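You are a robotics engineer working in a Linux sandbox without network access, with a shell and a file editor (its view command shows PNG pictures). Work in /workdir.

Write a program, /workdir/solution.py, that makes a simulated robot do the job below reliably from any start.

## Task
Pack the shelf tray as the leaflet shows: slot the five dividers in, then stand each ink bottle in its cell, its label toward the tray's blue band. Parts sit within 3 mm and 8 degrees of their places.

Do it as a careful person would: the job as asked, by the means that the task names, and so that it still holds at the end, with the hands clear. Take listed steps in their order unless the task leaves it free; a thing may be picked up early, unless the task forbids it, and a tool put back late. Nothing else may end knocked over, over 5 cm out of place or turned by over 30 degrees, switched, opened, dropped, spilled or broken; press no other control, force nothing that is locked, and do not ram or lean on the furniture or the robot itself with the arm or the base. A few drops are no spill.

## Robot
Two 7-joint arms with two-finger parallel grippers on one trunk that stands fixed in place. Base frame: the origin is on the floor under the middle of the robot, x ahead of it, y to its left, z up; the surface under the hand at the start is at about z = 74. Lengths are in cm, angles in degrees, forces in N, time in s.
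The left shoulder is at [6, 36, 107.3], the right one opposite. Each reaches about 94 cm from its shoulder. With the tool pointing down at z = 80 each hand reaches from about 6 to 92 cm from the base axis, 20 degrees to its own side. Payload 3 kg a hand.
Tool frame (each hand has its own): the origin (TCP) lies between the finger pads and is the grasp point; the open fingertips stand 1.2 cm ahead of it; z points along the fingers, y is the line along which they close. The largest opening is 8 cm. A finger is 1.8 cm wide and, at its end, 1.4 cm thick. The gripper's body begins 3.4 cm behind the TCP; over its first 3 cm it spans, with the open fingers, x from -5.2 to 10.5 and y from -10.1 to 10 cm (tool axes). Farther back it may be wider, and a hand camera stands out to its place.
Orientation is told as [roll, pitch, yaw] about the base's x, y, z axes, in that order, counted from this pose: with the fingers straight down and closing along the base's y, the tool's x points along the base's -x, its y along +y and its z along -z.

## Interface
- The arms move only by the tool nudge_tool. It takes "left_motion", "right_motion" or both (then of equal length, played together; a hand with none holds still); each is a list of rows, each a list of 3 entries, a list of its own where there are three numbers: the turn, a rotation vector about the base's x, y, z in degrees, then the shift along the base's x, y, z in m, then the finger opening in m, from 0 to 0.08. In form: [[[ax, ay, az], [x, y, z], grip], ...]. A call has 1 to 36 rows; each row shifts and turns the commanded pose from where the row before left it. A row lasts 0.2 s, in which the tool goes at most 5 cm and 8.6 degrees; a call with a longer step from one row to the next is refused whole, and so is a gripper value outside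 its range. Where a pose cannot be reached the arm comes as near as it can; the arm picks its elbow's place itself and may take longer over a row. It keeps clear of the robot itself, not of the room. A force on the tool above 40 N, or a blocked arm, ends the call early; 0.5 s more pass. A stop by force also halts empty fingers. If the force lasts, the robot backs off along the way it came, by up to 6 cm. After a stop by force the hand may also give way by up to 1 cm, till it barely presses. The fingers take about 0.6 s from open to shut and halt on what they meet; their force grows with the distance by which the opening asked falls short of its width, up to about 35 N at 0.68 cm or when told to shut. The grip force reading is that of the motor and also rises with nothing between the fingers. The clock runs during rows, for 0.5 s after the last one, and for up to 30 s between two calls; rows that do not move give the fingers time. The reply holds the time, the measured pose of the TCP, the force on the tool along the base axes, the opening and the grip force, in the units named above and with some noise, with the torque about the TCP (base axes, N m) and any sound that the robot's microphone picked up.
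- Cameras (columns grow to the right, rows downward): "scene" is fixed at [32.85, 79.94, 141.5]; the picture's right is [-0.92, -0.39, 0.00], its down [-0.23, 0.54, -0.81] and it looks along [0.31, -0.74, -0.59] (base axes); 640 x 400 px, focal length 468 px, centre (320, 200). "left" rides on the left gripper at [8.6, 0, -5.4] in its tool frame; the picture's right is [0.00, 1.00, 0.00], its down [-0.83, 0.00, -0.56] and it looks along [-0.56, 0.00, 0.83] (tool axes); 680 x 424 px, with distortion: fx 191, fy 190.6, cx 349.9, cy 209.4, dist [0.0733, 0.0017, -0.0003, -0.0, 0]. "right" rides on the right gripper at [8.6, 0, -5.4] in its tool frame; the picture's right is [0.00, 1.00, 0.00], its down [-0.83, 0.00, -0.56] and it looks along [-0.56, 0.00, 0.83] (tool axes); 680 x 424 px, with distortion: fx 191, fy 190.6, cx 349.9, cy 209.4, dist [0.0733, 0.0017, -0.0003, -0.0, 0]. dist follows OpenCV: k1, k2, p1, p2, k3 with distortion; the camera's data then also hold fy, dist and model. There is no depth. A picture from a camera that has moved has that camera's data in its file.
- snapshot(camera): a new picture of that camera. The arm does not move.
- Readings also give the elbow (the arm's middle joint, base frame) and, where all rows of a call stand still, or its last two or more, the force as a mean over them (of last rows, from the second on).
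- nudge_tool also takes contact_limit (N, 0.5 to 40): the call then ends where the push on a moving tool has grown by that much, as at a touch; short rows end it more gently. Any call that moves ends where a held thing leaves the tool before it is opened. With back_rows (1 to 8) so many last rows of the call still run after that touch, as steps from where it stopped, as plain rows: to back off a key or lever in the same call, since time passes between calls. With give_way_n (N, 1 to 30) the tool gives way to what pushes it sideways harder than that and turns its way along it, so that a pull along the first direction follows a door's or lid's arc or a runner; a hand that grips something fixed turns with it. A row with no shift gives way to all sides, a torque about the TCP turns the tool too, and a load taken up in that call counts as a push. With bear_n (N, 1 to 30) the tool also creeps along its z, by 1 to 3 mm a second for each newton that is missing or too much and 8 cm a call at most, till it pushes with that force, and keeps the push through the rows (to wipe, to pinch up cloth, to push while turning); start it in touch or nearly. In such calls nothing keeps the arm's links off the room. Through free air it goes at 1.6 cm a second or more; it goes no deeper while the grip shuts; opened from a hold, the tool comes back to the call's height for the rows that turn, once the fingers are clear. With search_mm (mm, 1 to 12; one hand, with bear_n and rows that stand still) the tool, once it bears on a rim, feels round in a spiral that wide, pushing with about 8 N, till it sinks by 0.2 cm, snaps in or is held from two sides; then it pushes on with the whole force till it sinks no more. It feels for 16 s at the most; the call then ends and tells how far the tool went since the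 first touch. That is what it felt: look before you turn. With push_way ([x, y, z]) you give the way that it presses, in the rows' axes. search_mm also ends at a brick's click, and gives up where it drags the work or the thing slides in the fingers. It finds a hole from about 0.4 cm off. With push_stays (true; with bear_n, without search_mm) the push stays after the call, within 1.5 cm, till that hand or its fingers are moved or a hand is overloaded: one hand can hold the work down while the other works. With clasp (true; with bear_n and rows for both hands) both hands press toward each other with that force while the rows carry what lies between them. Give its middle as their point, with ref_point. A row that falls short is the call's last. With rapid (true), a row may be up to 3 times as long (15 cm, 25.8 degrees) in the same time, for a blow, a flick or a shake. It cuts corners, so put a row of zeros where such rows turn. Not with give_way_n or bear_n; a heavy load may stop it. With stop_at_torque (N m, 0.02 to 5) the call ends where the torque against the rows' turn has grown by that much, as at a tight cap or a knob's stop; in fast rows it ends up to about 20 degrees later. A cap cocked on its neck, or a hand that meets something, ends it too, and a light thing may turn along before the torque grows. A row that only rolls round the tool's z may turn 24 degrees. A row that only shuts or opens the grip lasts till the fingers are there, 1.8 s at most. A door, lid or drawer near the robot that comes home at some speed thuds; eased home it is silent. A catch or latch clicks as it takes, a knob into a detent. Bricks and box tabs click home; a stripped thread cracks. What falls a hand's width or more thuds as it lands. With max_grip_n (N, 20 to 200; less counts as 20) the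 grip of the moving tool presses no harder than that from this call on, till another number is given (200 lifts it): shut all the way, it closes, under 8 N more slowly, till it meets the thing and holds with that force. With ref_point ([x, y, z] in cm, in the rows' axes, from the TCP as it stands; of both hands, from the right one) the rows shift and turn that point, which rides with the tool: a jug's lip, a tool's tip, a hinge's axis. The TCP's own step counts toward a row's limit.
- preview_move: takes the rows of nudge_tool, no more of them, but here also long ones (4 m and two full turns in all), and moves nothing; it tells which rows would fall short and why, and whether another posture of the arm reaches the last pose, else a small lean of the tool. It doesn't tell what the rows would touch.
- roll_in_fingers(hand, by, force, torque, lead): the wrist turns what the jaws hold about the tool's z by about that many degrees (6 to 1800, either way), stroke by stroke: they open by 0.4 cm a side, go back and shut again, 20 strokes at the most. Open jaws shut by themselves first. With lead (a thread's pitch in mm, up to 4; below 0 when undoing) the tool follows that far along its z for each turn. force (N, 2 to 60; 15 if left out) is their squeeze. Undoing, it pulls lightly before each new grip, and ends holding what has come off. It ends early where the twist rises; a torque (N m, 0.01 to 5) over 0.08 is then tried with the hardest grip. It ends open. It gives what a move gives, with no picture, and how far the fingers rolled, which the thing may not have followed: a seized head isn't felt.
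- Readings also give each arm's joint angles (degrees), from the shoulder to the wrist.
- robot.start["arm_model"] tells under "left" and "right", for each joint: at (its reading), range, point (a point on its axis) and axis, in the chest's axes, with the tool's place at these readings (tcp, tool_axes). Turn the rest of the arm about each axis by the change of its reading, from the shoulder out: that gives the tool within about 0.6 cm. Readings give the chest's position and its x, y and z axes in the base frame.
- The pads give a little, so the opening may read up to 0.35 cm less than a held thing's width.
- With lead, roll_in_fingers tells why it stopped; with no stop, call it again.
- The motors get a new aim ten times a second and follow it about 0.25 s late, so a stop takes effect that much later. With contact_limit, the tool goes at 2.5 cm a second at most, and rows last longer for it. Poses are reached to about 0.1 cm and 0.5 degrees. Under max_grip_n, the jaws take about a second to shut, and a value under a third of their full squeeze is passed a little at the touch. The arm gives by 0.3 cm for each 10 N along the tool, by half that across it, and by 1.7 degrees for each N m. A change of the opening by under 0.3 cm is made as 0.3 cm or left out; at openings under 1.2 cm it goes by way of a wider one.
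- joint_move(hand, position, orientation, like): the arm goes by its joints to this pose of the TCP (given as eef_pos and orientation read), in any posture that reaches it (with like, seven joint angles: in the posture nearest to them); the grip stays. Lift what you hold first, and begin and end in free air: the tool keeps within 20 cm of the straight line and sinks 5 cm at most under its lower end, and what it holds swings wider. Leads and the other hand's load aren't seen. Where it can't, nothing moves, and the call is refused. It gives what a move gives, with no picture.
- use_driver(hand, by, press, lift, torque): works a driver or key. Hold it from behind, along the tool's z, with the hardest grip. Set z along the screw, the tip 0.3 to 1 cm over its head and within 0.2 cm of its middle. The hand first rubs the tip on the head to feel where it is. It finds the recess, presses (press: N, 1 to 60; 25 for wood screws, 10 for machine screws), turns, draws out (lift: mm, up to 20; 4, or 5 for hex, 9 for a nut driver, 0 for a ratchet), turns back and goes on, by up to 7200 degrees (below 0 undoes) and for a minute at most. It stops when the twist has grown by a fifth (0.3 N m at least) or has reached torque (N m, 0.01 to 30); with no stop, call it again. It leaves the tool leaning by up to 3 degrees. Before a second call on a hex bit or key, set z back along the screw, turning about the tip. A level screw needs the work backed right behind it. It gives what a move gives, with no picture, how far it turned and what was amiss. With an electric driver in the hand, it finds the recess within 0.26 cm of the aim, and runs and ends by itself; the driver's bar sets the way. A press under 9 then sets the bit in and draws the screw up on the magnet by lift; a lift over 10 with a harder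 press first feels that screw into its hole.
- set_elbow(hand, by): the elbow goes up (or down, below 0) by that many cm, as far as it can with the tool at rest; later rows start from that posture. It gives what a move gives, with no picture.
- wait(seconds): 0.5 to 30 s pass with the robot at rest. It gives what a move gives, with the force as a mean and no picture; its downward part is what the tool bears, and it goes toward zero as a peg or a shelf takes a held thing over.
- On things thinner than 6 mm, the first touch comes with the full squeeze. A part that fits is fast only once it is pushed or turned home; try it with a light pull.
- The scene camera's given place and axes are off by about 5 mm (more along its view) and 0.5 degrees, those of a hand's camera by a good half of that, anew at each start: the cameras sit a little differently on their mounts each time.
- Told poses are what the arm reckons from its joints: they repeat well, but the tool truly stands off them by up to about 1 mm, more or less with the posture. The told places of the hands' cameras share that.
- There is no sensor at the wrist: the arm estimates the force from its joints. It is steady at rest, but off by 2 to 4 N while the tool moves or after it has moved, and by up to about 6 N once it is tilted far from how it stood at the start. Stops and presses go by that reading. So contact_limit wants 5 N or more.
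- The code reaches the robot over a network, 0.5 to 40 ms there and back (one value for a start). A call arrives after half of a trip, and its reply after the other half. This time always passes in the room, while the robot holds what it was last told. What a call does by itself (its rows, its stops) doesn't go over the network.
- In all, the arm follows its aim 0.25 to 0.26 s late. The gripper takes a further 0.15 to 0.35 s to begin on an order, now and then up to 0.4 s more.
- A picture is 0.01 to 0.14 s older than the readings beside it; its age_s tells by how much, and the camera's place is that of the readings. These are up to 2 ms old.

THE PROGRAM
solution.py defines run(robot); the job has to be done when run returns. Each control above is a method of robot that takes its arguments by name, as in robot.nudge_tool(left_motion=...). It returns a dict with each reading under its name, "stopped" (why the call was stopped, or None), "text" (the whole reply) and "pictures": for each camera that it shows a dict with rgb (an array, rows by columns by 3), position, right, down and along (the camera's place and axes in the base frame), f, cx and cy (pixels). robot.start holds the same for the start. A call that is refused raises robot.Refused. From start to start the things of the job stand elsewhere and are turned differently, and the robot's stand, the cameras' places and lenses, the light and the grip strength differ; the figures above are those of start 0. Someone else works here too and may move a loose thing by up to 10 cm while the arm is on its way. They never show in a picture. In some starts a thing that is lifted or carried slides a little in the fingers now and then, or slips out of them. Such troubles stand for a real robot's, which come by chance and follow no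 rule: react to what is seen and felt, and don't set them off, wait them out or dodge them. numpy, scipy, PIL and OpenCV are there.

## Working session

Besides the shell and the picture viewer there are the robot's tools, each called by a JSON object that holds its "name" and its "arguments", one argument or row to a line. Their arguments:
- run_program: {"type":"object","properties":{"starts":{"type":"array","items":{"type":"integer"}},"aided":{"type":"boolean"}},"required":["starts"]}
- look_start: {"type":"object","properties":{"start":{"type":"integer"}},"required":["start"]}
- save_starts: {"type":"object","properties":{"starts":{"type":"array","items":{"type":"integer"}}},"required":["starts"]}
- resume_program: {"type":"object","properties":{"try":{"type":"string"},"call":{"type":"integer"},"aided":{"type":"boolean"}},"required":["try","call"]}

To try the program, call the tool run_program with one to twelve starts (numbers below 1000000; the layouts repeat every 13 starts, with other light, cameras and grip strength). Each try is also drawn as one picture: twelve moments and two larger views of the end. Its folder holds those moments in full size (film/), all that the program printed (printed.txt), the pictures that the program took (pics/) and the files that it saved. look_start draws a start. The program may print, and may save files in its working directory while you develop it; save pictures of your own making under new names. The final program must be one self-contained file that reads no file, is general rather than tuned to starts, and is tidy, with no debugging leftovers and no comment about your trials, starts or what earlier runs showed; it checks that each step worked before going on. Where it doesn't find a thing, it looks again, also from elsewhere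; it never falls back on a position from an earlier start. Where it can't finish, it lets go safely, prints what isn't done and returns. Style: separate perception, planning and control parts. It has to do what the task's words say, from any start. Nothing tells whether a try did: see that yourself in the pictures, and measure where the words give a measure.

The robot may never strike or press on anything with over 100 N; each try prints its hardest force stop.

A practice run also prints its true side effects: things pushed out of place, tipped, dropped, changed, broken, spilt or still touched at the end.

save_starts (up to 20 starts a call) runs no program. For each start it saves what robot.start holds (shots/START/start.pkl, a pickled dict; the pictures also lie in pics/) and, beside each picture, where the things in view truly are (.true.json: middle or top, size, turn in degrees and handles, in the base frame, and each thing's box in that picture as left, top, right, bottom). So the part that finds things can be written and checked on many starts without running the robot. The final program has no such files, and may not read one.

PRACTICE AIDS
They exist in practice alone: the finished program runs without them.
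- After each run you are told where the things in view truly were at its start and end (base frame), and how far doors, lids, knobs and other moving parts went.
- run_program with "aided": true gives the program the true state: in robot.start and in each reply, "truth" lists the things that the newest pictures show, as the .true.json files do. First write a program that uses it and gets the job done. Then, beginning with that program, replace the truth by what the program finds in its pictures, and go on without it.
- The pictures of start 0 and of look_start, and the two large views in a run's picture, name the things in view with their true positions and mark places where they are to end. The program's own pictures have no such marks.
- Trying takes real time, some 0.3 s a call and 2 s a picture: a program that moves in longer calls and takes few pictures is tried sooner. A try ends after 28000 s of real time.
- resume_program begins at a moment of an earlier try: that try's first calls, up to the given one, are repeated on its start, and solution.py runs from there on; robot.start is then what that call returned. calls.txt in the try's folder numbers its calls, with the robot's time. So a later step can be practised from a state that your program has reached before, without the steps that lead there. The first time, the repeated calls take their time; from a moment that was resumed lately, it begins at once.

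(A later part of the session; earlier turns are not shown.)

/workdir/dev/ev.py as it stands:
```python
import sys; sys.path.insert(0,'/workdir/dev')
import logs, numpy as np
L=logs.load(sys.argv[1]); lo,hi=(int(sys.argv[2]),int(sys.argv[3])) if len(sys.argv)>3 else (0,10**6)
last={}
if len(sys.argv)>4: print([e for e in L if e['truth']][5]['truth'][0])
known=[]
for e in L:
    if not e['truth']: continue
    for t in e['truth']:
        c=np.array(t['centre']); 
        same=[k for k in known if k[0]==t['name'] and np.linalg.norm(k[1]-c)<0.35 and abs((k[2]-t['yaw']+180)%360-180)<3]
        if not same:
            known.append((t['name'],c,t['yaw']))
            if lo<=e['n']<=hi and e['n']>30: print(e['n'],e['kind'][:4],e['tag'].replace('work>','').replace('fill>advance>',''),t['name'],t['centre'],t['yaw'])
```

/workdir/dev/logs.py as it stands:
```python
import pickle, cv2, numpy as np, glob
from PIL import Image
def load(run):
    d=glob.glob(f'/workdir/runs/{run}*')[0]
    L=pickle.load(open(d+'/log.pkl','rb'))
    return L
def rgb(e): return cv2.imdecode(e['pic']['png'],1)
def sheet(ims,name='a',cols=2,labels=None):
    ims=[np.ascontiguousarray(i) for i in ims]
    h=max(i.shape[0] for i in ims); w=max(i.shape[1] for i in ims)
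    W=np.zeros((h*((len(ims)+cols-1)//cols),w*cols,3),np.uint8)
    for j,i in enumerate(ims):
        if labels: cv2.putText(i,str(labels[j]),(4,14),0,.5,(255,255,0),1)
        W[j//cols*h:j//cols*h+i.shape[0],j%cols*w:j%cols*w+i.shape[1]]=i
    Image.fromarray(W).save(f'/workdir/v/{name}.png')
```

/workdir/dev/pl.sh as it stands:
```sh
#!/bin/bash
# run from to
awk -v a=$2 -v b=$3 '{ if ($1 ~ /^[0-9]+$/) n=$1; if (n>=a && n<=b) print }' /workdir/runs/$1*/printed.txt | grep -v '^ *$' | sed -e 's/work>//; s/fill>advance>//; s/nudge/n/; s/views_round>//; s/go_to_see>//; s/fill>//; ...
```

{"name": "run_program", "arguments": {
  "starts": [3,4,6,7,8,9,10,11,12],
  "aided": true
}}

```text
start 3: the program ran to its end; ended at 584 s after 334 calls; force stops 1, the hardest at 40 N; side effects: none; picture: runs/009_start3/film.png
truly, at the start (base frame, cm): shelf tray middle [75.8, 4.7, 76.0], turned -89.0 degrees; long divider middle [77.7, 37.3, 76.6], turned -117.0 degrees; short divider middle [72.6, 48.3, 76.6], turned -27.0 degrees; short divider middle [70.1, 43.4, 76.6], turned -27.0 degrees; short divider middle [67.6, 38.5, 76.6], turned -27.0 degrees; short divider middle [65.1, 33.6, 76.6], turned -27.0 degrees; red ink bottle middle [68.9, -36.8, 77.9], turned -27.0 degrees; red ink bottle middle [51.3, -7.6, 77.9], turned 131.0 degrees; orange ink bottle middle [87.4, 8.9, 77.9], turned -84.0 degrees; orange ink bottle middle [62.6, -13.8, 77.9], turned 27.0 degrees; green ink bottle middle [89.2, -15.0, 77.9], turned 61.0 degrees; green ink bottle middle [69.6, -28.8, 77.9], turned 56.0 degrees; blue ink bottle middle [55.7, -23.1, 77.9], turned 173.0 degrees; blue ink bottle middle [84.5, -37.8, 77.9], turned 62.0 degrees; purple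 ink bottle middle [60.3, 3.6, 77.9], turned 65.0 degrees; purple ink bottle middle [81.6, -25.4, 77.9], turned 65.0 degrees
truly, at the end (base frame, cm): shelf tray middle [75.6, 5.1, 76.0], turned -89.0 degrees; long divider middle [75.6, 5.1, 76.2], turned -89.0 degrees; short divider middle [75.4, 12.6, 76.2], turned 1.0 degrees; short divider middle [75.8, -2.4, 76.2], turned 1.0 degrees; short divider middle [75.5, 7.6, 76.2], turned 1.0 degrees; short divider middle [75.6, 2.5, 76.2], turned 1.0 degrees; red ink bottle middle [72.9, 15.1, 78.3], turned -89.0 degrees; red ink bottle middle [77.8, 15.2, 78.3], turned -89.0 degrees; orange ink bottle middle [73.0, 10.1, 78.3], turned -88.0 degrees; orange ink bottle middle [78.0, 10.3, 78.3], turned -87.0 degrees; green ink bottle middle [73.1, 5.1, 78.3], turned -88.0 degrees; green ink bottle middle [78.1, 5.2, 78.3], turned -89.0 degrees; blue ink bottle middle [78.3, 0.1, 78.3], turned -89.0 degrees; blue ink bottle middle [73.2, 0.1, 78.3], turned -89.0 degrees; purple ink bottle middle [78.2, -4.8, 78.3], turned -89.0 degrees; purple ink bottle middle [73.3, -5.0, 78.3], turned -88.0 degrees

start 4: the program ran to its end; ended at 427 s after 248 calls; force stops 0; side effects: none; picture: runs/009_start4/film.png
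truly, at the start (base frame, cm): shelf tray middle [55.5, 13.1, 76.0], turned 99.0 degrees; long divider middle [83.2, 49.0, 76.6], turned -61.0 degrees; short divider middle [71.3, 51.0, 76.6], turned 29.0 degrees; short divider middle [73.9, 46.2, 76.6], turned 29.0 degrees; short divider middle [76.6, 41.4, 76.6], turned 29.0 degrees; short divider middle [79.2, 36.6, 76.6], turned 29.0 degrees; red ink bottle middle [88.8, -14.5, 77.9], turned 160.0 degrees; red ink bottle middle [81.2, -5.7, 77.9], turned -3.0 degrees; orange ink bottle middle [73.7, 25.8, 77.9], turned 3.0 degrees; orange ink bottle middle [58.9, -15.2, 77.9], turned 97.0 degrees; green ink bottle middle [84.5, 20.7, 77.9], turned 145.0 degrees; green ink bottle middle [72.0, -19.7, 77.9], turned -171.0 degrees; blue ink bottle middle [77.1, 8.8, 77.9], turned -179.0 degrees; blue ink bottle middle [69.1, -30.8, 77.9], turned 63.0 degrees; purple ink bottle middle [81.3, -13.8, 77.9], turned 143.0 degrees; purple ink bottle middle [60.9, -7.1, 77.9], turned 72.0 degrees
truly, at the end (base frame, cm): shelf tray middle [55.3, 13.5, 76.0], turned 99.0 degrees; long divider middle [55.3, 13.5, 76.2], turned -81.0 degrees; short divider middle [56.4, 6.1, 76.2], turned 9.0 degrees; short divider middle [55.7, 11.1, 76.2], turned 9.0 degrees; short divider middle [55.0, 16.0, 76.2], turned 9.0 degrees; short divider middle [54.2, 21.0, 76.2], turned 9.0 degrees; red ink bottle middle [59.2, 4.1, 78.3], turned 102.0 degrees; red ink bottle middle [54.3, 3.2, 78.3], turned 98.0 degrees; orange ink bottle middle [58.6, 9.1, 78.3], turned 100.0 degrees; orange ink bottle middle [53.7, 8.2, 78.3], turned 98.0 degrees; green ink bottle middle [52.8, 13.3, 78.3], turned 99.0 degrees; green ink bottle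 middle [57.6, 13.9, 78.3], turned 99.0 degrees; blue ink bottle middle [52.1, 18.2, 78.3], turned 98.0 degrees; blue ink bottle middle [57.2, 18.8, 78.3], turned 99.0 degrees; purple ink bottle middle [56.3, 23.9, 78.3], turned 99.0 degrees; purple ink bottle middle [51.4, 23.1, 78.3], turned 99.0 degrees

start 6: the program ran to its end; ended at 336 s after 194 calls; force stops 0; side effects: none; picture: runs/009_start6/film.png
truly, at the start (base frame, cm): shelf tray middle [50.0, 10.0, 76.0], turned -17.0 degrees; long divider middle [73.0, 33.1, 76.6], turned -115.0 degrees; short divider middle [67.6, 43.9, 76.6], turned -25.0 degrees; short divider middle [65.3, 38.9, 76.6], turned -25.0 degrees; short divider middle [62.9, 34.0, 76.6], turned -25.0 degrees; short divider middle [60.5, 29.0, 76.6], turned -25.0 degrees; red ink bottle middle [85.3, -28.3, 77.9], turned 148.0 degrees; red ink bottle middle [75.3, -34.2, 77.9], turned -36.0 degrees; orange ink bottle middle [81.7, 7.6, 77.9], turned -124.0 degrees; orange ink bottle middle [66.3, -3.7, 77.9], turned 108.0 degrees; green ink bottle middle [72.5, -11.5, 77.9], turned -97.0 degrees; green ink bottle middle [63.0, -27.1, 77.9], turned -25.0 degrees; blue ink bottle middle [57.5, -14.1, 77.9], turned 103.0 degrees; blue ink bottle middle [81.0, -10.5, 77.9], turned -47.0 degrees; purple ink bottle middle [71.2, 12.1, 77.9], turned 108.0 degrees; purple ink bottle middle [54.5, -3.4, 77.9], turned 134.0 degrees
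truly, at the end (base frame, cm): shelf tray middle [49.8, 10.0, 76.0], turned -17.0 degrees; long divider middle [49.8, 10.1, 76.2], turned -17.0 degrees; short divider middle [46.8, 35.7, 75.8], turned -92.0 degrees; short divider middle [42.6, 12.3, 76.2], turned -107.0 degrees; short divider middle [47.4, 10.8, 76.2], turned -107.0 degrees; short divider middle [52.2, 9.4, 76.2], turned -107.0 degrees; red ink bottle middle [85.3, -28.3, 77.9], turned 148.0 degrees; red ink bottle middle [75.3, -34.2, 77.9], turned -36.0 degrees; orange ink bottle middle [81.7, 7.6, 77.9], turned -124.0 degrees; orange ink bottle middle [66.3, -3.7, 77.9], turned 108.0 degrees; green ink bottle middle [72.5, -11.5, 77.9], turned -97.0 degrees; green ink bottle middle [63.0, -27.1, 77.9], turned -25.0 degrees; blue ink bottle middle [57.5, -14.1, 77.9], turned 103.0 degrees; blue ink bottle middle [81.0, -10.5, 77.9], turned -47.0 degrees; purple ink bottle middle [71.2, 12.1, 77.9], turned 108.0 degrees; purple ink bottle middle [54.5, -3.4, 77.9], turned 134.0 degrees

start 7: the program ran to its end; ended at 433 s after 247 calls; force stops 0; side effects: none; picture: runs/009_start7/film.png
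truly, at the start (base frame, cm): shelf tray middle [60.8, 5.1, 76.0], turned -85.0 degrees; long divider middle [63.7, 42.7, 76.6], turned -59.0 degrees; short divider middle [51.7, 44.2, 76.6], turned 31.0 degrees; short divider middle [54.6, 39.5, 76.6], turned 31.0 degrees; short divider middle [57.4, 34.8, 76.6], turned 31.0 degrees; short divider middle [60.3, 30.1, 76.6], turned 31.0 degrees; red ink bottle middle [73.8, -15.8, 77.9], turned 15.0 degrees; red ink bottle middle [79.9, 4.6, 77.9], turned -111.0 degrees; orange ink bottle middle [49.3, 5.3, 77.9], turned -156.0 degrees; orange ink bottle middle [45.7, -7.0, 77.9], turned 161.0 degrees; green ink bottle middle [61.0, -14.3, 77.9], turned 164.0 degrees; green ink bottle middle [62.0, -21.5, 77.9], turned -70.0 degrees; blue ink bottle middle [80.4, -24.2, 77.9], turned 93.0 degrees; blue ink bottle middle [47.8, -41.7, 77.9], turned -59.0 degrees; purple ink bottle middle [80.9, -40.2, 77.9], turned -32.0 degrees; purple ink bottle middle [72.7, -24.1, 77.9], turned 55.0 degrees
truly, at the end (base frame, cm): shelf tray middle [60.6, 5.1, 76.0], turned -86.0 degrees; long divider middle [60.6, 5.1, 76.2], turned -86.0 degrees; short divider middle [60.1, 12.7, 76.2], turned 4.0 degrees; short divider middle [60.4, 7.7, 76.2], turned 4.0 degrees; short divider middle [60.7, 2.7, 76.2], turned 4.0 degrees; short divider middle [61.1, -2.3, 76.2], turned 4.0 degrees; red ink bottle middle [62.4, 15.3, 78.3], turned -86.0 degrees; red ink bottle middle [57.4, 15.0, 78.3], turned -87.0 degrees; orange ink bottle middle [62.8, 10.4, 78.3], turned -86.0 degrees; orange ink bottle middle [57.8, 10.0, 78.3], turned -87.0 degrees; green ink bottle middle [58.1, 5.0, 78.3], turned -87.0 degrees; green ink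 bottle middle [63.2, 5.4, 78.3], turned -86.0 degrees; blue ink bottle middle [58.5, 0.1, 78.3], turned -86.0 degrees; blue ink bottle middle [63.5, 0.4, 78.3], turned -86.0 degrees; purple ink bottle middle [63.9, -4.7, 78.3], turned -85.0 degrees; purple ink bottle middle [58.7, -5.0, 78.3], turned -86.0 degrees

start 8: the program ran to its end; ended at 153 s after 79 calls; force stops 0; side effects: none; picture: runs/009_start8/film.png
truly, at the start (base frame, cm): shelf tray middle [60.3, 7.2, 76.0], turned -154.0 degrees; long divider middle [78.0, 39.7, 76.6], turned -114.0 degrees; short divider middle [72.4, 50.5, 76.6], turned -24.0 degrees; short divider middle [70.1, 45.5, 76.6], turned -24.0 degrees; short divider middle [67.9, 40.4, 76.6], turned -24.0 degrees; short divider middle [65.6, 35.4, 76.6], turned -24.0 degrees; red ink bottle middle [74.2, 22.4, 77.9], turned -19.0 degrees; red ink bottle middle [71.7, -18.9, 77.9], turned 146.0 degrees; orange ink bottle middle [80.4, 5.4, 77.9], turned -170.0 degrees; orange ink bottle middle [77.3, -8.1, 77.9], turned 123.0 degrees; green ink bottle middle [86.5, -11.2, 77.9], turned -48.0 degrees; green ink bottle middle [89.8, -18.7, 77.9], turned -104.0 degrees; blue ink bottle middle [72.0, -27.3, 77.9], turned 137.0 degrees; blue ink bottle middle [76.0, -36.2, 77.9], turned -129.0 degrees; purple ink bottle middle [48.2, -8.1, 77.9], turned 15.0 degrees; purple ink bottle middle [66.2, -36.2, 77.9], turned -99.0 degrees
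truly, at the end (base frame, cm): shelf tray middle [55.8, 13.2, 76.0], turned -156.0 degrees; long divider middle [78.0, 39.7, 76.6], turned -114.0 degrees; short divider middle [72.4, 50.5, 76.6], turned -24.0 degrees; short divider middle [70.1, 45.5, 76.6], turned -24.0 degrees; short divider middle [67.9, 40.4, 76.6], turned -24.0 degrees; short divider middle [65.6, 35.4, 76.6], turned -24.0 degrees; red ink bottle middle [74.2, 22.4, 77.9], turned -19.0 degrees; red ink bottle middle [71.7, -18.9, 77.9], turned 146.0 degrees; orange ink bottle middle [80.4, 5.4, 77.9], turned -170.0 degrees; orange ink bottle middle [77.3, -8.1, 77.9], turned 123.0 degrees; green ink bottle middle [86.5, -11.2, 77.9], turned -48.0 degrees; green ink bottle middle [89.8, -18.7, 77.9], turned -104.0 degrees; blue ink bottle middle [72.0, -27.3, 77.9], turned 137.0 degrees; blue ink bottle middle [76.0, -36.2, 77.9], turned -129.0 degrees; purple ink bottle middle [48.2, -8.1, 77.9], turned 15.0 degrees; purple ink bottle middle [66.2, -36.2, 77.9], turned -99.0 degrees

start 9: the program ran to its end; ended at 462 s after 272 calls; force stops 0; side effects: none; picture: runs/009_start9/film.png
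truly, at the start (base frame, cm): shelf tray middle [57.1, 5.7, 76.0], turned 175.0 degrees; long divider middle [70.5, 30.7, 76.6], turned -103.0 degrees; short divider middle [63.0, 40.2, 76.6], turned -13.0 degrees; short divider middle [61.7, 34.9, 76.6], turned -13.0 degrees; short divider middle [60.4, 29.5, 76.6], turned -13.0 degrees; short divider middle [59.2, 24.2, 76.6], turned -13.0 degrees; red ink bottle middle [45.7, -16.7, 77.9], turned 144.0 degrees; red ink bottle middle [60.9, -25.7, 77.9], turned 71.0 degrees; orange ink bottle middle [55.7, -12.4, 77.9], turned 81.0 degrees; orange ink bottle middle [78.1, -2.2, 77.9], turned -108.0 degrees; green ink bottle middle [68.2, -36.2, 77.9], turned 151.0 degrees; green ink bottle middle [79.1, -26.2, 77.9], turned 77.0 degrees; blue ink bottle middle [80.5, -18.5, 77.9], turned 138.0 degrees; blue ink bottle middle [90.2, -27.0, 77.9], turned 25.0 degrees; purple ink bottle middle [93.5, -38.7, 77.9], turned 41.0 degrees; purple ink bottle middle [78.7, -35.3, 77.9], turned -103.0 degrees
truly, at the end (base frame, cm): shelf tray middle [57.7, 5.8, 76.0], turned 176.0 degrees; long divider middle [57.7, 5.8, 76.2], turned -4.0 degrees; short divider middle [65.2, 5.2, 76.2], turned -94.0 degrees; short divider middle [60.2, 5.6, 76.2], turned -93.0 degrees; short divider middle [55.2, 6.0, 76.2], turned -94.0 degrees; short divider middle [50.2, 6.3, 76.2], turned -94.0 degrees; red ink bottle middle [67.6, 2.6, 78.3], turned 176.0 degrees; red ink bottle middle [68.0, 7.5, 78.3], turned 176.0 degrees; orange ink bottle middle [62.7, 3.0, 78.3], turned 177.0 degrees; orange ink bottle middle [63.0, 7.9, 78.3], turned 177.0 degrees; green ink bottle middle [57.5, 3.3, 78.3], turned 177.0 degrees;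 green ink bottle middle [58.0, 8.2, 78.3], turned 177.0 degrees; blue ink bottle middle [52.7, 3.6, 78.3], turned 176.0 degrees; blue ink bottle middle [52.9, 8.5, 78.3], turned 177.0 degrees; purple ink bottle middle [48.0, 8.9, 78.3], turned 174.0 degrees; purple ink bottle middle [47.6, 3.8, 78.3], turned 177.0 degrees

start 10: the program ran to its end; ended at 153 s after 92 calls; force stops 0; side effects: none; picture: runs/009_start10/film.png
truly, at the start (base frame, cm): shelf tray middle [54.0, 7.8, 76.0], turned 70.0 degrees; long divider middle [82.4, 36.0, 76.6], turned -97.0 degrees; short divider middle [74.0, 44.6, 76.6], turned -7.0 degrees; short divider middle [73.3, 39.2, 76.6], turned -7.0 degrees; short divider middle [72.6, 33.7, 76.6], turned -7.0 degrees; short divider middle [71.8, 28.3, 76.6], turned -7.0 degrees; red ink bottle middle [52.8, -33.8, 77.9], turned -42.0 degrees; red ink bottle middle [65.5, -34.4, 77.9], turned -82.0 degrees; orange ink bottle middle [76.0, 5.6, 77.9], turned 93.0 degrees; orange ink bottle middle [83.6, -16.0, 77.9], turned -75.0 degrees; green ink bottle middle [50.2, -20.3, 77.9], turned 139.0 degrees; green ink bottle middle [66.8, -17.6, 77.9], turned 156.0 degrees; blue ink bottle middle [68.8, -8.0, 77.9], turned 88.0 degrees; blue ink bottle middle [78.1, -30.5, 77.9], turned 115.0 degrees; purple ink bottle middle [57.9, -10.0, 77.9], turned -96.0 degrees; purple ink bottle middle [74.8, -18.5, 77.9], turned -95.0 degrees
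truly, at the end (base frame, cm): shelf tray middle [54.3, 8.5, 76.0], turned 70.0 degrees; long divider middle [82.4, 36.1, 76.6], turned -97.0 degrees; short divider middle [51.7, 1.4, 76.2], turned -20.0 degrees; short divider middle [53.4, 6.1, 76.2], turned -20.0 degrees; short divider middle [55.1, 10.8, 76.2], turned -20.0 degrees; short divider middle [57.0, 15.5, 76.2], turned -20.0 degrees; red ink bottle middle [52.8, -33.8, 77.9], turned -42.0 degrees; red ink bottle middle [65.5, -34.4, 77.9], turned -82.0 degrees; orange ink bottle middle [76.0, 5.6, 77.9], turned 93.0 degrees; orange ink bottle middle [83.6, -16.0, 77.9], turned -75.0 degrees; green ink bottle middle [50.2, -20.3, 77.9], turned 139.0 degrees; green ink bottle middle [66.8, -17.6, 77.9], turned 156.0 degrees; blue ink bottle middle [68.8, -8.0, 77.9], turned 88.0 degrees; blue ink bottle middle [78.1, -30.5, 77.9], turned 115.0 degrees; purple ink bottle middle [57.9, -10.0, 77.9], turned -96.0 degrees; purple ink bottle middle [74.8, -18.5, 77.9], turned -95.0 degrees

start 11: the program ran to its end; ended at 513 s after 289 calls; force stops 0; side effects: none; picture: runs/009_start11/film.png
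truly, at the start (base frame, cm): shelf tray middle [65.0, 8.8, 76.0], turned 3.0 degrees; long divider middle [76.3, 32.4, 76.6], turned -114.0 degrees; short divider middle [70.7, 43.2, 76.6], turned -24.0 degrees; short divider middle [68.5, 38.2, 76.6], turned -24.0 degrees; short divider middle [66.2, 33.2, 76.6], turned -24.0 degrees; short divider middle [63.9, 28.2, 76.6], turned -24.0 degrees; red ink bottle middle [72.2, -22.3, 77.9], turned -81.0 degrees; red ink bottle middle [49.6, -13.3, 77.9], turned -57.0 degrees; orange ink bottle middle [45.3, 5.0, 77.9], turned 155.0 degrees; orange ink bottle middle [73.1, -11.4, 77.9], turned 110.0 degrees; green ink bottle middle [84.1, 12.5, 77.9], turned -132.0 degrees; green ink bottle middle [67.1, -37.0, 77.9], turned -3.0 degrees; blue ink bottle middle [85.2, -23.6, 77.9], turned 107.0 degrees; blue ink bottle middle [61.2, -5.1, 77.9], turned -140.0 degrees; purple ink bottle middle [82.7, -7.9, 77.9], turned 138.0 degrees; purple ink bottle middle [50.2, -30.5, 77.9], turned 121.0 degrees
truly, at the end (base frame, cm): shelf tray middle [65.6, 9.0, 76.0], turned 2.0 degrees; long divider middle [65.6, 9.0, 76.2], turned 2.0 degrees; short divider middle [58.1, 8.7, 76.2], turned -88.0 degrees; short divider middle [63.1, 8.9, 76.2], turned -88.0 degrees; short divider middle [68.1, 9.1, 76.2], turned -88.0 degrees; short divider middle [73.1, 9.3, 76.2], turned -88.0 degrees; red ink bottle middle [55.9, 6.1, 78.3], turned 2.0 degrees; red ink bottle middle [55.5, 11.1, 78.3], turned 2.0 degrees; orange ink bottle middle [60.5, 11.3, 78.3], turned -2.0 degrees; orange ink bottle middle [60.7, 6.2, 78.3], turned 3.0 degrees; green ink bottle middle [65.8, 6.5, 78.3], turned 2.0 degrees; green ink bottle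 middle [65.5, 11.4, 78.3], turned 3.0 degrees; blue ink bottle middle [70.7, 6.7, 78.3], turned 3.0 degrees; blue ink bottle middle [70.5, 11.7, 78.3], turned 2.0 degrees; purple ink bottle middle [75.8, 7.0, 78.3], turned 2.0 degrees; purple ink bottle middle [75.5, 11.8, 78.3], turned 1.0 degrees

start 12: the program ran to its end; ended at 475 s after 260 calls; force stops 0; side effects: none; picture: runs/009_start12/film.png
truly, at the start (base frame, cm): shelf tray middle [48.0, 3.3, 76.0], turned 122.0 degrees; long divider middle [63.1, 32.1, 76.6], turned -100.0 degrees; short divider middle [55.1, 41.1, 76.6], turned -10.0 degrees; short divider middle [54.1, 35.7, 76.6], turned -10.0 degrees; short divider middle [53.1, 30.3, 76.6], turned -10.0 degrees; short divider middle [52.1, 24.9, 76.6], turned -10.0 degrees; red ink bottle middle [75.5, -20.0, 77.9], turned 59.0 degrees; red ink bottle middle [53.3, -18.7, 77.9], turned -180.0 degrees; orange ink bottle middle [72.6, -7.8, 77.9], turned 108.0 degrees; orange ink bottle middle [84.3, -29.0, 77.9], turned 98.0 degrees; green ink bottle middle [72.9, 0.1, 77.9], turned 77.0 degrees; green ink bottle middle [61.6, -31.7, 77.9], turned -91.0 degrees; blue ink bottle middle [68.9, 8.1, 77.9], turned -76.0 degrees; blue ink bottle middle [64.0, -20.1, 77.9], turned 173.0 degrees; purple ink bottle middle [91.3, -19.3, 77.9], turned -165.0 degrees; purple ink bottle middle [66.2, -39.4, 77.9], turned 104.0 degrees
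truly, at the end (base frame, cm): shelf tray middle [47.8, 3.2, 76.0], turned 122.0 degrees; long divider middle [47.7, 3.2, 76.2], turned -58.0 degrees; short divider middle [51.7, -3.1, 76.2], turned -148.0 degrees; short divider middle [49.0, 1.1, 76.2], turned -148.0 degrees; short divider middle [46.4, 5.3, 76.2], turned -148.0 degrees; short divider middle [43.7, 9.6, 76.2], turned -148.0 degrees; red ink bottle middle [55.3, -4.0, 78.3], turned 122.0 degrees; red ink bottle middle [51.0, -6.6, 78.3], turned 122.0 degrees; orange ink bottle middle [48.4, -2.4, 78.3], turned 122.0 degrees; orange ink bottle middle [52.6, 0.3, 78.3], turned 122.0 degrees; green ink bottle middle [45.7, 1.9, 78.3], turned 121.0 degrees; green ink bottle middle [50.0, 4.6, 78.3], turned 123.0 degrees; blue ink bottle middle [47.3, 8.8, 78.3], turned 122.0 degrees; blue ink bottle middle [43.0, 6.1, 78.3], turned 123.0 degrees; purple ink bottle middle [44.6, 13.0, 78.3], turned 122.0 degrees; purple ink bottle middle [40.4, 10.3, 78.3], turned 122.0 degrees
```

```bash
cd /workdir; python dev/score.py 009; dev/pl.sh 009_start8 1 100
```

```text
== 009_start10 10/15 worst 47.17 cm 166 deg BAD [('long divider', [35.55, -16.97], 76.6, 13.0, 0), ('red ink bottle', [-40.26, -13.06], 77.9, 112.0, 0), ('red ink bottle', [-36.48, -25.2], 77.9, 152.0, 0), ('orange ink bottle', [4.7, -21.38], 77.9, 23.0, 0), ('orange ink bottle', [-13.0, -35.91], 77.9, 145.0, 0), ('green ink bottle', [-28.47, -6.0], 77.9, 69.0, 0), ('green ink bottle', [-20.25, -20.67], 77.9, 86.0, 0), ('blue ink bottle', [-10.55, -19.27], 77.9, 18.0, 0), ('blue ink bottle', [-28.51, -35.7], 77.9, 45.0, 0), ('purple ink bottle', [-16.15, -9.71], 77.9, 166.0, 0), ('purple ink bottle', [-18.36, -28.5], 77.9, 165.0, 0)] calls 92
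     Going on without one place: no long part can be brought to its place.
     Going on without one place: no long part can be brought to its place.
     Going on without one place: no long part can be brought to its place.
     Not done: the long divider at [0.0, 0.0] in the tray; the red bottle at [-10.0, 2.5] in the tray; the orange bottle at [-5.0, 2.5] in the tray; the green bottle at [0.0, 2.5] in the tray; the blue bot
     cpu 21
== 009_start11 15/15 worst 0.21 cm 4 deg ok calls 289
     Setback: the green bottle is not where it was.
     The tray is packed.
     cpu 58
== 009_start12 15/15 worst 0.13 cm 1 deg ok calls 260
     Setback: the fingers did not get the blue bottle.
     The tray is packed.
     cpu 43
== 009_start3 15/15 worst 0.16 cm 2 deg ok calls 334
     Setback: the left arm was stopped in row 1 (left hand): the force on the tool passed its limit at 40 N (the readings are from after the stop); the commanded pose is now the measured one.
     Setback: the red bottle slipped out of the fingers.
     Setback: the red bottle is not where it was.
     Setback: the purple bottle slipped out of the fingers.
     Setback: the green bottle slipped out of the fingers.
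     The tray is packed.
     cpu 59
== 009_start4 15/15 worst 0.21 cm 3 deg ok calls 248
     The tray is packed.
     cpu 39
== 009_start6 11/15 worst 60.04 cm 165 deg BAD [('short divider', [-10.38, 23.7], 75.8, 15.0, 0), ('red ink bottle', [45.15, -26.25], 77.9, 165.0, 0), ('red ink bottle', [37.31, -34.81], 77.9, 19.0, 0), ('orange ink bottle', [31.21, 7.03], 77.9, 107.0, 0), ('orange ink bottle', [19.78, -8.28], 77.9, 125.0, 0), ('green ink bottle', [27.99, -13.92], 77.9, 80.0, 0), ('green ink bottle', [23.47, -31.62], 77.9, 8.0, 0), ('blue ink bottle', [14.41, -20.8], 77.9, 120.0, 0), ('blue ink bottle', [35.83, -10.48], 77.9, 30.0, 0), ('purple ink bottle', [19.85, 8.26], 77.9, 125.0, 0), ('purple ink bottle', [8.41, -11.44], 77.9, 151.0, 0)] calls 194
     Setback: the short divider slipped out of the fingers.
     Setback: the short divider was not found.
     Setback: the short divider was not found.
     Setback: the short divider was not found.
     Setback: the short divider was not found.
     Going on without one place: no short part is in sight.
     Going on without one place: no short part is in sight.
     Going on without one place: no short part is in sight.
     Not done: the short divider at [7.5, 0.0] in the tray; the red bottle at [-10.0, 2.5] in the tray; the orange bottle at [-5.0, 2.5] in the tray; the green bottle at [0.0, 2.5] in the tray; the blue bo
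     cpu 44
== 009_start7 15/15 worst 0.17 cm 1 deg ok calls 247
     The tray is packed.
     cpu 43
== 009_start8 8/15 worst 50.96 cm 171 deg BAD [('long divider', [-31.06, -15.18], 76.6, 42.0, 0), ('short divider', [-30.34, -27.32], 76.6, 42.0, 0), ('short divider', [-26.2, -23.69], 76.6, 42.0, 0), ('short divider', [-22.12, -19.93], 76.6, 42.0, 0), ('short divider', [-17.98, -16.29], 76.6, 42.0, 0), ('red ink bottle', [-20.55, -0.92], 77.9, 137.0, 0), ('red ink bottle', [-1.47, 35.79], 77.9, 58.0, 0), ('orange ink bottle', [-19.3, 17.13], 77.9, 14.0, 0), ('orange ink bottle', [-10.98, 28.2], 77.9, 81.0, 0), ('green ink bottle', [-18.12, 34.78], 77.9, 108.0, 0), ('green ink bottle', [-18.09, 42.97], 77.9, 52.0, 0), ('blue ink bottle', [1.67, 43.59], 77.9, 67.0, 0), ('blue ink bottle', [1.64, 53.35], 77.9, 27.0, 0), ('purple ink bottle', [15.61, 16.37], 77.9, 171.0, 0), ('purple ink bottle', [10.59, 49.36], 77.9, 57.0, 0)] calls 79
     CRASH Traceback (most recent call last):
       File "solution.py", line 2206, in run
         try: _run(Proxy(robot))
              ~~~~^^^^^^^^^^^^^^
       File "solution.py", line 2156, in run
         packer.work()
         ~~~~~~~~~~~^^
       File "solution.py", line 2140, in work
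         self.survey()
         ~~~~~~~~~~~^^
       File "solution.py", line 1662, in survey
         self.find_rack(views)
         ~~~~~~~~~~~~~~^^^^^^^
       File "solution.py", line 1695, in find_rack
         for view in self.views_round(guess[:3, 3] + [0, 0, 4], 3, (17, 20)):
                     ~~~~~~~~~~~~~~~~^^^^^^^^^^^^^^^^^^^^^^^^^^^^^^^^^^^^^^^
       File "solution.py", line 1625, in views_round
         view = self.look()
       File "solution.py", line 1597, in look
         self.world.track_bottles(view)
         ~~~~~~~~~~~~~~~~~~~~~~~~^^^^^^
       File "solution.py", line 1036, in track_bottles
         if fit.share < 0.5 or bottle_filling(view, colour, fit.pose, screens)[1] < 0.7 or not self.on_open_table(fit.pose):
                                                                                               ~~~~~~~~~~~~~~~~~~^^^^^^^^^^
       File "solution.py", line 1002, in on_open_table
         bases = tray_blocks(self.tray, True) + rack_blocks(self.rack)[:1]
                                                ~~~~~~~~~~~^^^^^^^^^^^
       File "solution.py", line 960, in rack_blocks
         board = Block(pose @ frame(*RACK_MIDDLE, RACK_THICKNESS / 2), (*RACK_HALF, RACK_THICKNESS / 2))
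                       ~~~~~^~~~~~~~~~~~~~~~~~~~~~~~~~~~~~~~~~~~~~~~~
     ValueError: matmul: Input operand 0 does not have enough dimensions (has 0, gufunc core with signature (n?,k),(k,m?)->(n?,m?) requires 1)
     cpu 25
== 009_start9 15/15 worst 0.21 cm 2 deg ok calls 272
     Setback: the fingers did not get the green bottle.
     The tray is packed.
     cpu 48
   1    2.7 n r survey>fly n10 p[60.0,-55.04,100.96] o[0.0,0.0,0.0] F[0.6,0.6,1.0] g8.01 j[-9,8,-10] 
   2    4.9 n l survey>sweep>fly n8 p[47.01,15.99,97.97] o[-0.1,10.1,-15.1] F[0.8,-0.2,0.3] g8.01 j[16,-3,9] 
   3    4.9 snap l survey>sweep
   4    7.4 n l survey>sweep>fly n9 p[74.96,7.98,97.96] o[0.0,0.1,-45.0] F[1.6,0.1,-0.8] g8.01 j[15,42,10] 
   5    7.4 snap l survey>sweep
   6    9.9 n l survey>sweep>fly n9 p[70.02,36.0,97.01] o[0.0,0.2,0.0] F[0.5,-0.6,-0.9] g8.01 j[1,22,-1] 
   7    9.9 snap l survey>sweep
   8   12.1 n l survey>sweep>use>fly n7 p[59.97,55.05,101.03] o[0.0,0.2,-0.1] F[1.3,-0.9,1.3] g8.01 j[-11,8,-8] 
   9   14.6 n r survey>sweep>fly n9 p[44.99,-27.96,98.02] o[-0.1,9.8,-0.1] F[0.3,0.6,0.7] g8.01 j[6,-13,5] 
  10   14.6 snap r survey>sweep
  11   17.1 n r survey>sweep>fly n9 p[69.99,-45.99,97.98] o[0.0,-0.1,40.2] F[0.4,-0.2,0.9] g8.01 j[-8,22,-1] 
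  12   17.1 snap r survey>sweep
  13   19.5 n r survey>sweep>fly n9 p[75.0,-19.97,97.99] o[0.1,0.0,-10.1] F[-0.1,-0.5,-0.5] g8.01 j[15,33,-3] 
  14   19.5 snap r survey>sweep
  15   22.0 n r survey>sweep>fly n9 p[57.98,2.03,97.98] o[0.2,-0.1,-39.9] F[-0.2,0.0,-0.5] g8.01 j[38,22,-2] 
  16   22.0 snap r survey>sweep
  17   25.9 n r survey>find_tray>tray_views>fly n8 p[60.28,7.45,88.46] o[-0.1,0.0,-46.2] F[-0.2,-0.6,0.7] g8.01 j[40,38,-2] 
  18   25.9 snap r survey>find_tray>tray_views
  19   29.2 n r survey>find_tray>tray_views>fly n13 p[60.22,7.53,88.5] o[0.1,0.3,38.8] F[0.2,0.1,0.7] g8.01 j[27,39,14] 
  20   29.2 snap r survey>find_tray>tray_views
  21   32.4 n r survey>find_tray>tray_views>fly n13 p[60.24,7.48,88.51] o[-0.1,0.1,123.9] F[0.5,-0.2,0.6] g8.01 j[15,42,28] 
  22   33.4 set_e r survey>find_tray>tray_views>fly n0 p[60.24,7.48,88.52] o[-0.1,0.0,123.8] F[0.4,0.2,0.9] g8.01 j[23,39,19] 
  23   33.4 snap r survey>find_tray>tray_views
  24   39.9 n r survey>find_tray>tray_views>use>fly n25 p[59.91,-55.03,100.93] o[0.1,0.0,0.1] F[0.0,0.6,0.4] g8.01 j[-8,8,-12] 
  25   45.0 n l survey>find_tray>tray_views>fly n22 p[60.29,7.37,88.48] o[0.0,-0.1,-112.7] F[1.1,-0.2,0.0] g8.01 j[9,26,19] 
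  26   45.0 snap l survey>find_tray>tray_views
  27   48.2 n l survey>find_tray>tray_views>fly n13 p[60.34,7.4,88.51] o[-0.3,0.0,-27.8] F[0.4,0.0,1.6] g8.01 j[23,25,5] 
  28   48.2 snap l survey>find_tray>tray_views
  29   51.4 n l survey>find_tray>tray_views>fly n13 p[60.35,7.35,88.56] o[-0.1,0.2,57.4] F[0.8,0.1,0.9] g8.01 j[37,25,-9] 
  30   51.4 snap l survey>find_tray>tray_views
  31   59.6 n l survey>find_tray>tray_views>fly n24 p[57.71,6.32,88.55] o[0.3,-0.1,-114.6] F[-0.3,0.7,1.4] g8.01 j[10,24,20] 
  32   59.6 snap l survey>find_tray>tray_views
  33   62.8 n l survey>find_tray>tray_views>fly n13 p[57.74,6.32,88.54] o[-0.1,-0.1,-29.9] F[0.5,-1.3,-0.4] g8.01 j[23,23,7] 
  34   62.8 snap l survey>find_tray>tray_views
  35   66.0 n l survey>find_tray>tray_views>fly n13 p[57.72,6.29,88.51] o[0.0,0.0,55.2] F[-1.0,0.4,0.7] g8.01 j[37,23,-7] 
  36   66.0 snap l survey>find_tray>tray_views
  37   73.1 n l survey>find_tray>tray_views>fly n23 p[70.34,3.75,88.47] o[0.1,0.1,-111.7] F[-0.9,0.4,0.7] g8.01 j[9,44,22] 
  38   73.1 snap l survey>find_tray>tray_views
  39   76.3 n l survey>find_tray>tray_views>fly n13 p[70.35,3.77,88.55] o[-0.1,-0.2,-26.7] F[1.8,-2.6,0.3] g8.01 j[21,42,7] 
  40   76.3 snap l survey>find_tray>tray_views
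  41   79.6 n l survey>find_tray>tray_views>fly n13 p[70.34,3.74,88.57] o[0.0,0.0,58.5] F[-0.6,-0.1,1.3] g8.01 j[33,42,-8] 
  42   79.6 snap l survey>find_tray>tray_views
  43   87.0 n l survey>find_tray>tray_views>fly n24 p[62.87,8.8,88.56] o[0.2,0.1,-110.5] F[0.8,-2.0,-0.2] g8.01 j[3,30,24] 
  44   87.0 snap l survey>find_tray>tray_views
  45   90.3 n l survey>find_tray>tray_views>fly n13 p[62.85,8.82,88.49] o[0.1,-0.2,-25.5] F[-0.2,-1.2,2.0] g8.01 j[17,28,9] 
  46   90.3 snap l survey>find_tray>tray_views
  47   93.5 n l survey>find_tray>tray_views>fly n13 p[62.84,8.8,88.48] o[-0.2,0.0,59.5] F[0.9,-2.0,-0.7] g8.01 j[31,28,-6] 
  48   93.5 snap l survey>find_tray>tray_views
  49   98.6 n l survey>sweep>fly n16 p[47.02,16.05,97.96] o[0.0,10.0,-15.2] F[1.6,0.1,-0.1] g8.01 j[24,-3,1] 
  50   98.6 snap l survey>sweep
  51  101.1 n l survey>sweep>fly n9 p[75.0,8.01,97.94] o[0.0,0.1,-45.0] F[-0.9,0.4,0.4] g8.01 j[21,41,1] 
  52  101.1 snap l survey>sweep
  53  103.6 n l survey>sweep>fly n9 p[69.99,35.95,97.02] o[-0.1,-0.1,0.0] F[1.2,-1.4,0.7] g8.01 j[10,22,-11] 
  54  103.6 snap l survey>sweep
  55  105.6 n l survey>sweep>use>fly n7 p[59.98,55.05,100.97] o[0.0,0.1,0.1] F[2.3,0.3,0.8] g8.01 j[-2,8,-18] 
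  56  108.1 n r survey>sweep>fly n9 p[44.92,-27.96,97.95] o[-0.3,10.0,0.1] F[0.3,1.0,-0.1] g8.01 j[8,-13,4] 
  57  108.1 snap r survey>sweep
  58  110.7 n r survey>sweep>fly n9 p[69.97,-46.08,98.04] o[0.0,0.1,39.9] F[-0.3,0.5,-0.2] g8.01 j[-6,22,-3] 
  59  110.7 snap r survey>sweep
  60  113.2 n r survey>sweep>fly n9 p[75.01,-19.95,97.98] o[0.2,0.1,-10.3] F[0.3,1.0,0.8] g8.01 j[18,33,-6] 
  61  113.2 snap r survey>sweep
  62  115.7 n r survey>sweep>fly n9 p[58.02,1.99,98.02] o[0.0,0.0,-40.0] F[0.4,0.8,0.2] g8.01 j[41,22,-5] 
  63  115.7 snap r survey>sweep
  64  121.1 n r survey>find_tray>tray_views>fly n8 p[60.23,7.26,88.51] o[0.0,-0.2,-46.4] F[0.9,0.5,0.4] g8.01 j[42,38,-5] 
  65  121.1 snap r survey>find_tray>tray_views
  66  124.3 n r survey>find_tray>tray_views>fly n13 p[60.28,7.26,88.52] o[0.0,0.0,38.7] F[0.4,-0.3,0.2] g8.01 j[29,38,11] 
  67  124.3 snap r survey>find_tray>tray_views
  68  127.6 n r survey>find_tray>tray_views>fly n13 p[60.23,7.28,88.56] o[-0.3,0.0,123.6] F[-0.4,0.5,0.0] g8.01 j[17,41,26] 
  69  128.6 set_e r survey>find_tray>tray_views>fly n0 p[60.2,7.28,88.53] o[-0.2,-0.1,123.5] F[-0.7,-0.6,0.6] g8.01 j[25,38,16] 
  70  128.6 snap r survey>find_tray>tray_views
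  71  135.8 n r survey>find_tray>tray_views>use>fly n25 p[59.97,-55.04,100.96] o[0.1,-0.1,-0.2] F[0.4,0.3,1.0] g8.01 j[-4,8,-16] 
  72  139.9 n l survey>find_tray>tray_views>fly n17 p[55.81,13.32,88.5] o[0.0,0.0,-109.4] F[0.7,1.2,1.1] g8.01 j[18,16,7] 
  73  139.9 snap l survey>find_tray>tray_views
  74  143.1 n l survey>find_tray>tray_views>fly n13 p[55.82,13.32,88.53] o[0.3,-0.2,-24.5] F[1.4,1.2,1.1] g8.01 j[29,16,-4] 
  75  143.1 snap l survey>find_tray>tray_views
  76  146.4 n l survey>find_tray>tray_views>fly n13 p[55.85,13.36,88.49] o[-0.1,0.0,60.7] F[-1.0,-1.3,0.1] g8.01 j[43,17,-18] 
  77  146.4 snap l survey>find_tray>tray_views
  78  152.9 n l survey>find_rack>fly n9 p[69.43,40.58,89.17] o[0.2,0.1,40.1] F[-0.7,-1.3,-0.4] g8.01 j[12,29,-18] 
  79  152.9 snap l survey>find_rack>look
CRASH Traceback (most recent call last):
  File "solution.py",line 2206,in run
    try: _run(Proxy(robot))
         ~~~~^^^^^^^^^^^^^^
  File "solution.py",line 2156,in run
    packer.work()
    ~~~~~~~~~~~^^
  File "solution.py",line 2140,in work
    self.survey()
    ~~~~~~~~~~~^^
  File "solution.py",line 1662,in survey
    self.find_rack(views)
    ~~~~~~~~~~~~~~^^^^^^^
  File "solution.py",line 1695,in find_rack
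    for view in self.views_round(guess[:3,3] + [0,0,4],3,(17,20)):
                ~~~~~~~~~~~~~~~~^^^^^^^^^^^^^^^^^^^^^^^^^^^^^^^^^^^^^^^
  File "solution.py",line 1625,in views_round
    view = self.look()
  File "solution.py",line 1597,in look
    self.world.track_bottles(view)
    ~~~~~~~~~~~~~~~~~~~~~~~~^^^^^^
  File "solution.py",line 1036,in track_bottles
    if fit.share < 0.5 or bottle_filling(view,colour,fit.pose,screens)[1] < 0.7 or not self.on_open_table(fit.pose):
                                                                                          ~~~~~~~~~~~~~~~~~~^^^^^^^^^^
  File "solution.py",line 1002,in on_open_table
    bases = tray_blocks(self.tray,True) + rack_blocks(self.rack)[:1]
                                           ~~~~~~~~~~~^^^^^^^^^^^
  File "solution.py",line 960,in rack_blocks
    board = Block(pose @ frame(*RACK_MIDDLE,RACK_THICKNESS / 2),(*RACK_HALF,RACK_THICKNESS / 2))
                  ~~~~~^~~~~~~~~~~~~~~~~~~~~~~~~~~~~~~~~~~~~~~~~
ValueError: matmul: Input operand 0 does not have enough dimensions (has 0,gufunc core with signature (n?,k),(k,m?)->(n?,m?) requires 1)
cpu 25
```

```bash
cd /workdir; grep -n "Setback" runs/009_start3/printed.txt | cut -c1-80; dev/pl.sh 009_start3 1 400 | grep -B12 -A14 "passed its limit at" | cut -c1-190
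```

```text
63:Setback: the left arm was stopped in row 1 (left hand): the force on the tool
117:Setback: the red bottle slipped out of the fingers.
123:Setback: the red bottle is not where it was.
211:Setback: the purple bottle slipped out of the fingers.
277:Setback: the green bottle slipped out of the fingers.
  51   95.0 n l pack>carry n23 p[73.34,12.14,83.39] o[0.1,-0.2,1.0] F[1.5,0.5,0.3] g0.22 j[26,46,-8] 
  52   95.0 snap l pack>check_hold>look
  53   96.4 n l pack>line_up n3 p[73.29,12.26,83.38] o[0.1,-0.2,1.5] F[1.9,0.0,-1.2] g0.22 j[26,46,-8] 
  54   99.5 n l pack>lower n13 p[73.28,12.17,77.98] o[0.1,-0.2,1.5] F[0.7,0.8,0.8] g0.22 j[26,52,-8] 
  55  100.6 n l pack>let_go n1 p[73.28,12.17,77.98] o[0.1,-0.2,1.0] F[1.0,1.0,0.2] g2.02 j[26,52,-8] 
  56  102.3 n l pack>let_go n6 p[73.23,15.72,85.95] o[0.1,-0.2,1.0] F[0.8,-2.1,-0.9] g2.02 j[24,42,-9] 
  57  102.3 snap l pack>look
  58  105.1 n l take>fly n9 p[68.08,44.43,86.39] o[0.0,-0.2,-26.8] F[0.9,-1.8,-0.4] g3.04 j[-2,29,-6] 
  59  105.1 snap l take>look
  60  106.6 n l take n4 p[68.29,44.69,80.81] o[-0.2,0.0,-26.9] F[1.9,0.7,-0.4] g3.04 j[-1,36,-7] 
  61  108.5 n l take n7 p[68.28,44.69,78.38] o[-0.2,0.0,-26.9] F[1.0,0.0,-0.2] g3.04 j[-2,39,-6] 
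  62  109.7 n l take n1 p[68.26,44.65,78.46] o[-0.2,0.1,-26.9] F[-0.2,0.5,-0.9] g0.22 j[-1,39,-6] row 1 (left hand): the force on the tool passed its limit a
Setback: the left arm was row 1 (left hand): the force on the tool passed its limit at 40 N (the readings are from after the stop); the commanded pose is now the measured
  63  110.8 n l empty_hand>let_go n1 p[68.26,44.66,78.46] o[-0.2,0.1,-26.9] F[-0.2,0.5,-0.9] g1.7 j[-1,39,-6] 
  64  112.3 n l empty_hand>let_go n5 p[68.24,44.65,86.43] o[-0.1,0.0,-26.9] F[1.2,0.4,-0.3] g1.7 j[-1,30,-8] 
  66  114.3 snap l look
  67  115.9 n l locate>locate_divider>fly n3 p[69.31,44.06,86.45] o[-0.2,0.0,-19.9] F[0.9,-0.1,0.0] g1.7 j[1,31,-9] 
  68  115.9 snap l locate>locate_divider>look
  69  117.6 n l take>fly n4 p[65.65,39.49,86.44] o[0.0,-0.3,-27.2] F[1.6,0.5,-1.2] g3.01 j[3,25,-7] 
  70  117.6 snap l take>look
  71  119.1 n l take n4 p[65.75,39.8,80.77] o[0.0,-0.2,-27.2] F[1.1,0.7,0.3] g3.01 j[2,32,-6] 
  72  121.0 n l take n7 p[65.78,39.82,78.45] o[0.0,-0.2,-27.2] F[1.5,1.0,0.3] g3.01 j[2,35,-5] 
  73  122.2 n l take n1 p[65.79,39.81,78.42] o[0.0,-0.2,-27.2] F[0.5,1.1,1.1] g0.22 j[2,35,-5] 
  74  122.2 snap l take
  75  126.9 n l pack>carry n20 p[73.38,7.21,83.41] o[-0.1,0.0,1.3] F[1.7,0.1,-0.8] g0.22 j[30,50,-9] 
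  76  126.9 snap l pack>check_hold>look
  77  128.2 n l pack>line_up n3 p[73.38,7.24,83.41] o[-0.1,0.0,1.3] F[1.8,0.2,-0.9] g0.22 j[30,50,-9] 
```

```bash
cd /workdir; dev/pl.sh 009_start6 1 400 | grep -B8 -A8 "slipped" | cut -c1-190; python dev/ev.py 009_start6 60 194 | cut -c1-150 | tail -8
```

```text
  46   89.1 snap l pack>look
  47   92.1 n l take>fly n10 p[65.39,45.01,86.37] o[0.0,-0.1,-25.2] F[-0.8,0.5,-0.1] g3.03 j[-11,26,2] 
  48   92.1 snap l take>look
  49   93.7 n l take n4 p[65.5,45.04,80.77] o[0.0,-0.1,-25.2] F[-1.3,-0.9,-0.1] g3.03 j[-11,32,2] 
  50   95.7 n l take n7 p[65.47,45.02,78.39] o[0.0,-0.1,-25.2] F[-0.5,-0.6,0.6] g3.03 j[-10,35,2] 
  51   96.8 n l take n1 p[65.46,45.01,78.39] o[0.0,-0.1,-25.2] F[-0.7,-0.8,0.7] g0.22 j[-10,35,2] 
  52   96.8 snap l take
  53  101.3 n l pack>carry n27 p[45.53,30.42,79.66] o[0.1,0.4,-107.3] F[-1.4,0.3,-0.8] g0.0 j[-15,14,18] row 20 (left hand): the held thing left the tool; the comma
Setback: the short divider slipped out of the fingers.
  54  102.3 n l empty_hand>let_go n1 p[45.53,30.43,79.67] o[0.1,0.4,-107.3] F[-1.0,-0.1,-0.5] g2.0 j[-15,14,18] 
  55  104.0 n l empty_hand>let_go n6 p[48.81,29.36,87.66] o[0.1,0.3,-107.3] F[-0.5,0.4,-0.9] g2.0 j[-20,2,29] 
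  57  106.1 snap l look
  58  107.9 n l locate>locate_divider>fly n4 p[45.4,30.94,88.13] o[0.0,0.0,-100.3] F[-1.4,-0.6,0.1] g2.0 j[-20,-4,28] 
  59  108.7 set_e l locate>locate_divider>fly n0 p[45.4,30.94,88.12] o[-0.1,0.0,-100.3] F[-1.4,-0.6,0.2] g2.0 j[-20,-4,28] 
  60  108.7 snap l locate>locate_divider>look
  61  114.5 n l locate>locate_divider>fly n23 p[44.48,27.64,85.66] o[0.0,0.1,60.2] F[0.1,0.6,0.0] g2.0 j[-15,0,27] 
  62  115.3 set_e l locate>locate_divider>fly n0 p[44.49,27.64,85.67] o[0.0,0.1,60.2] F[0.2,0.6,0.1] g2.0 j[-15,0,27] 
104 nudg pack>carry short divider [42.5, 12.1, 81.6] -107.0
107 nudg pack>lower short divider [42.5, 12.2, 76.2] -107.0
117 nudg pack>carry short divider [47.3, 10.8, 81.5] -107.0
120 nudg pack>lower short divider [47.4, 10.8, 76.2] -107.0
130 nudg pack>carry short divider [52.2, 9.3, 81.2] -108.0
132 nudg pack>check_hold short divider [52.2, 9.3, 82.7] -108.0
134 nudg pack>line_up short divider [52.2, 9.3, 81.6] -107.0
135 nudg pack>lower short divider [52.2, 9.3, 76.2] -107.0
```

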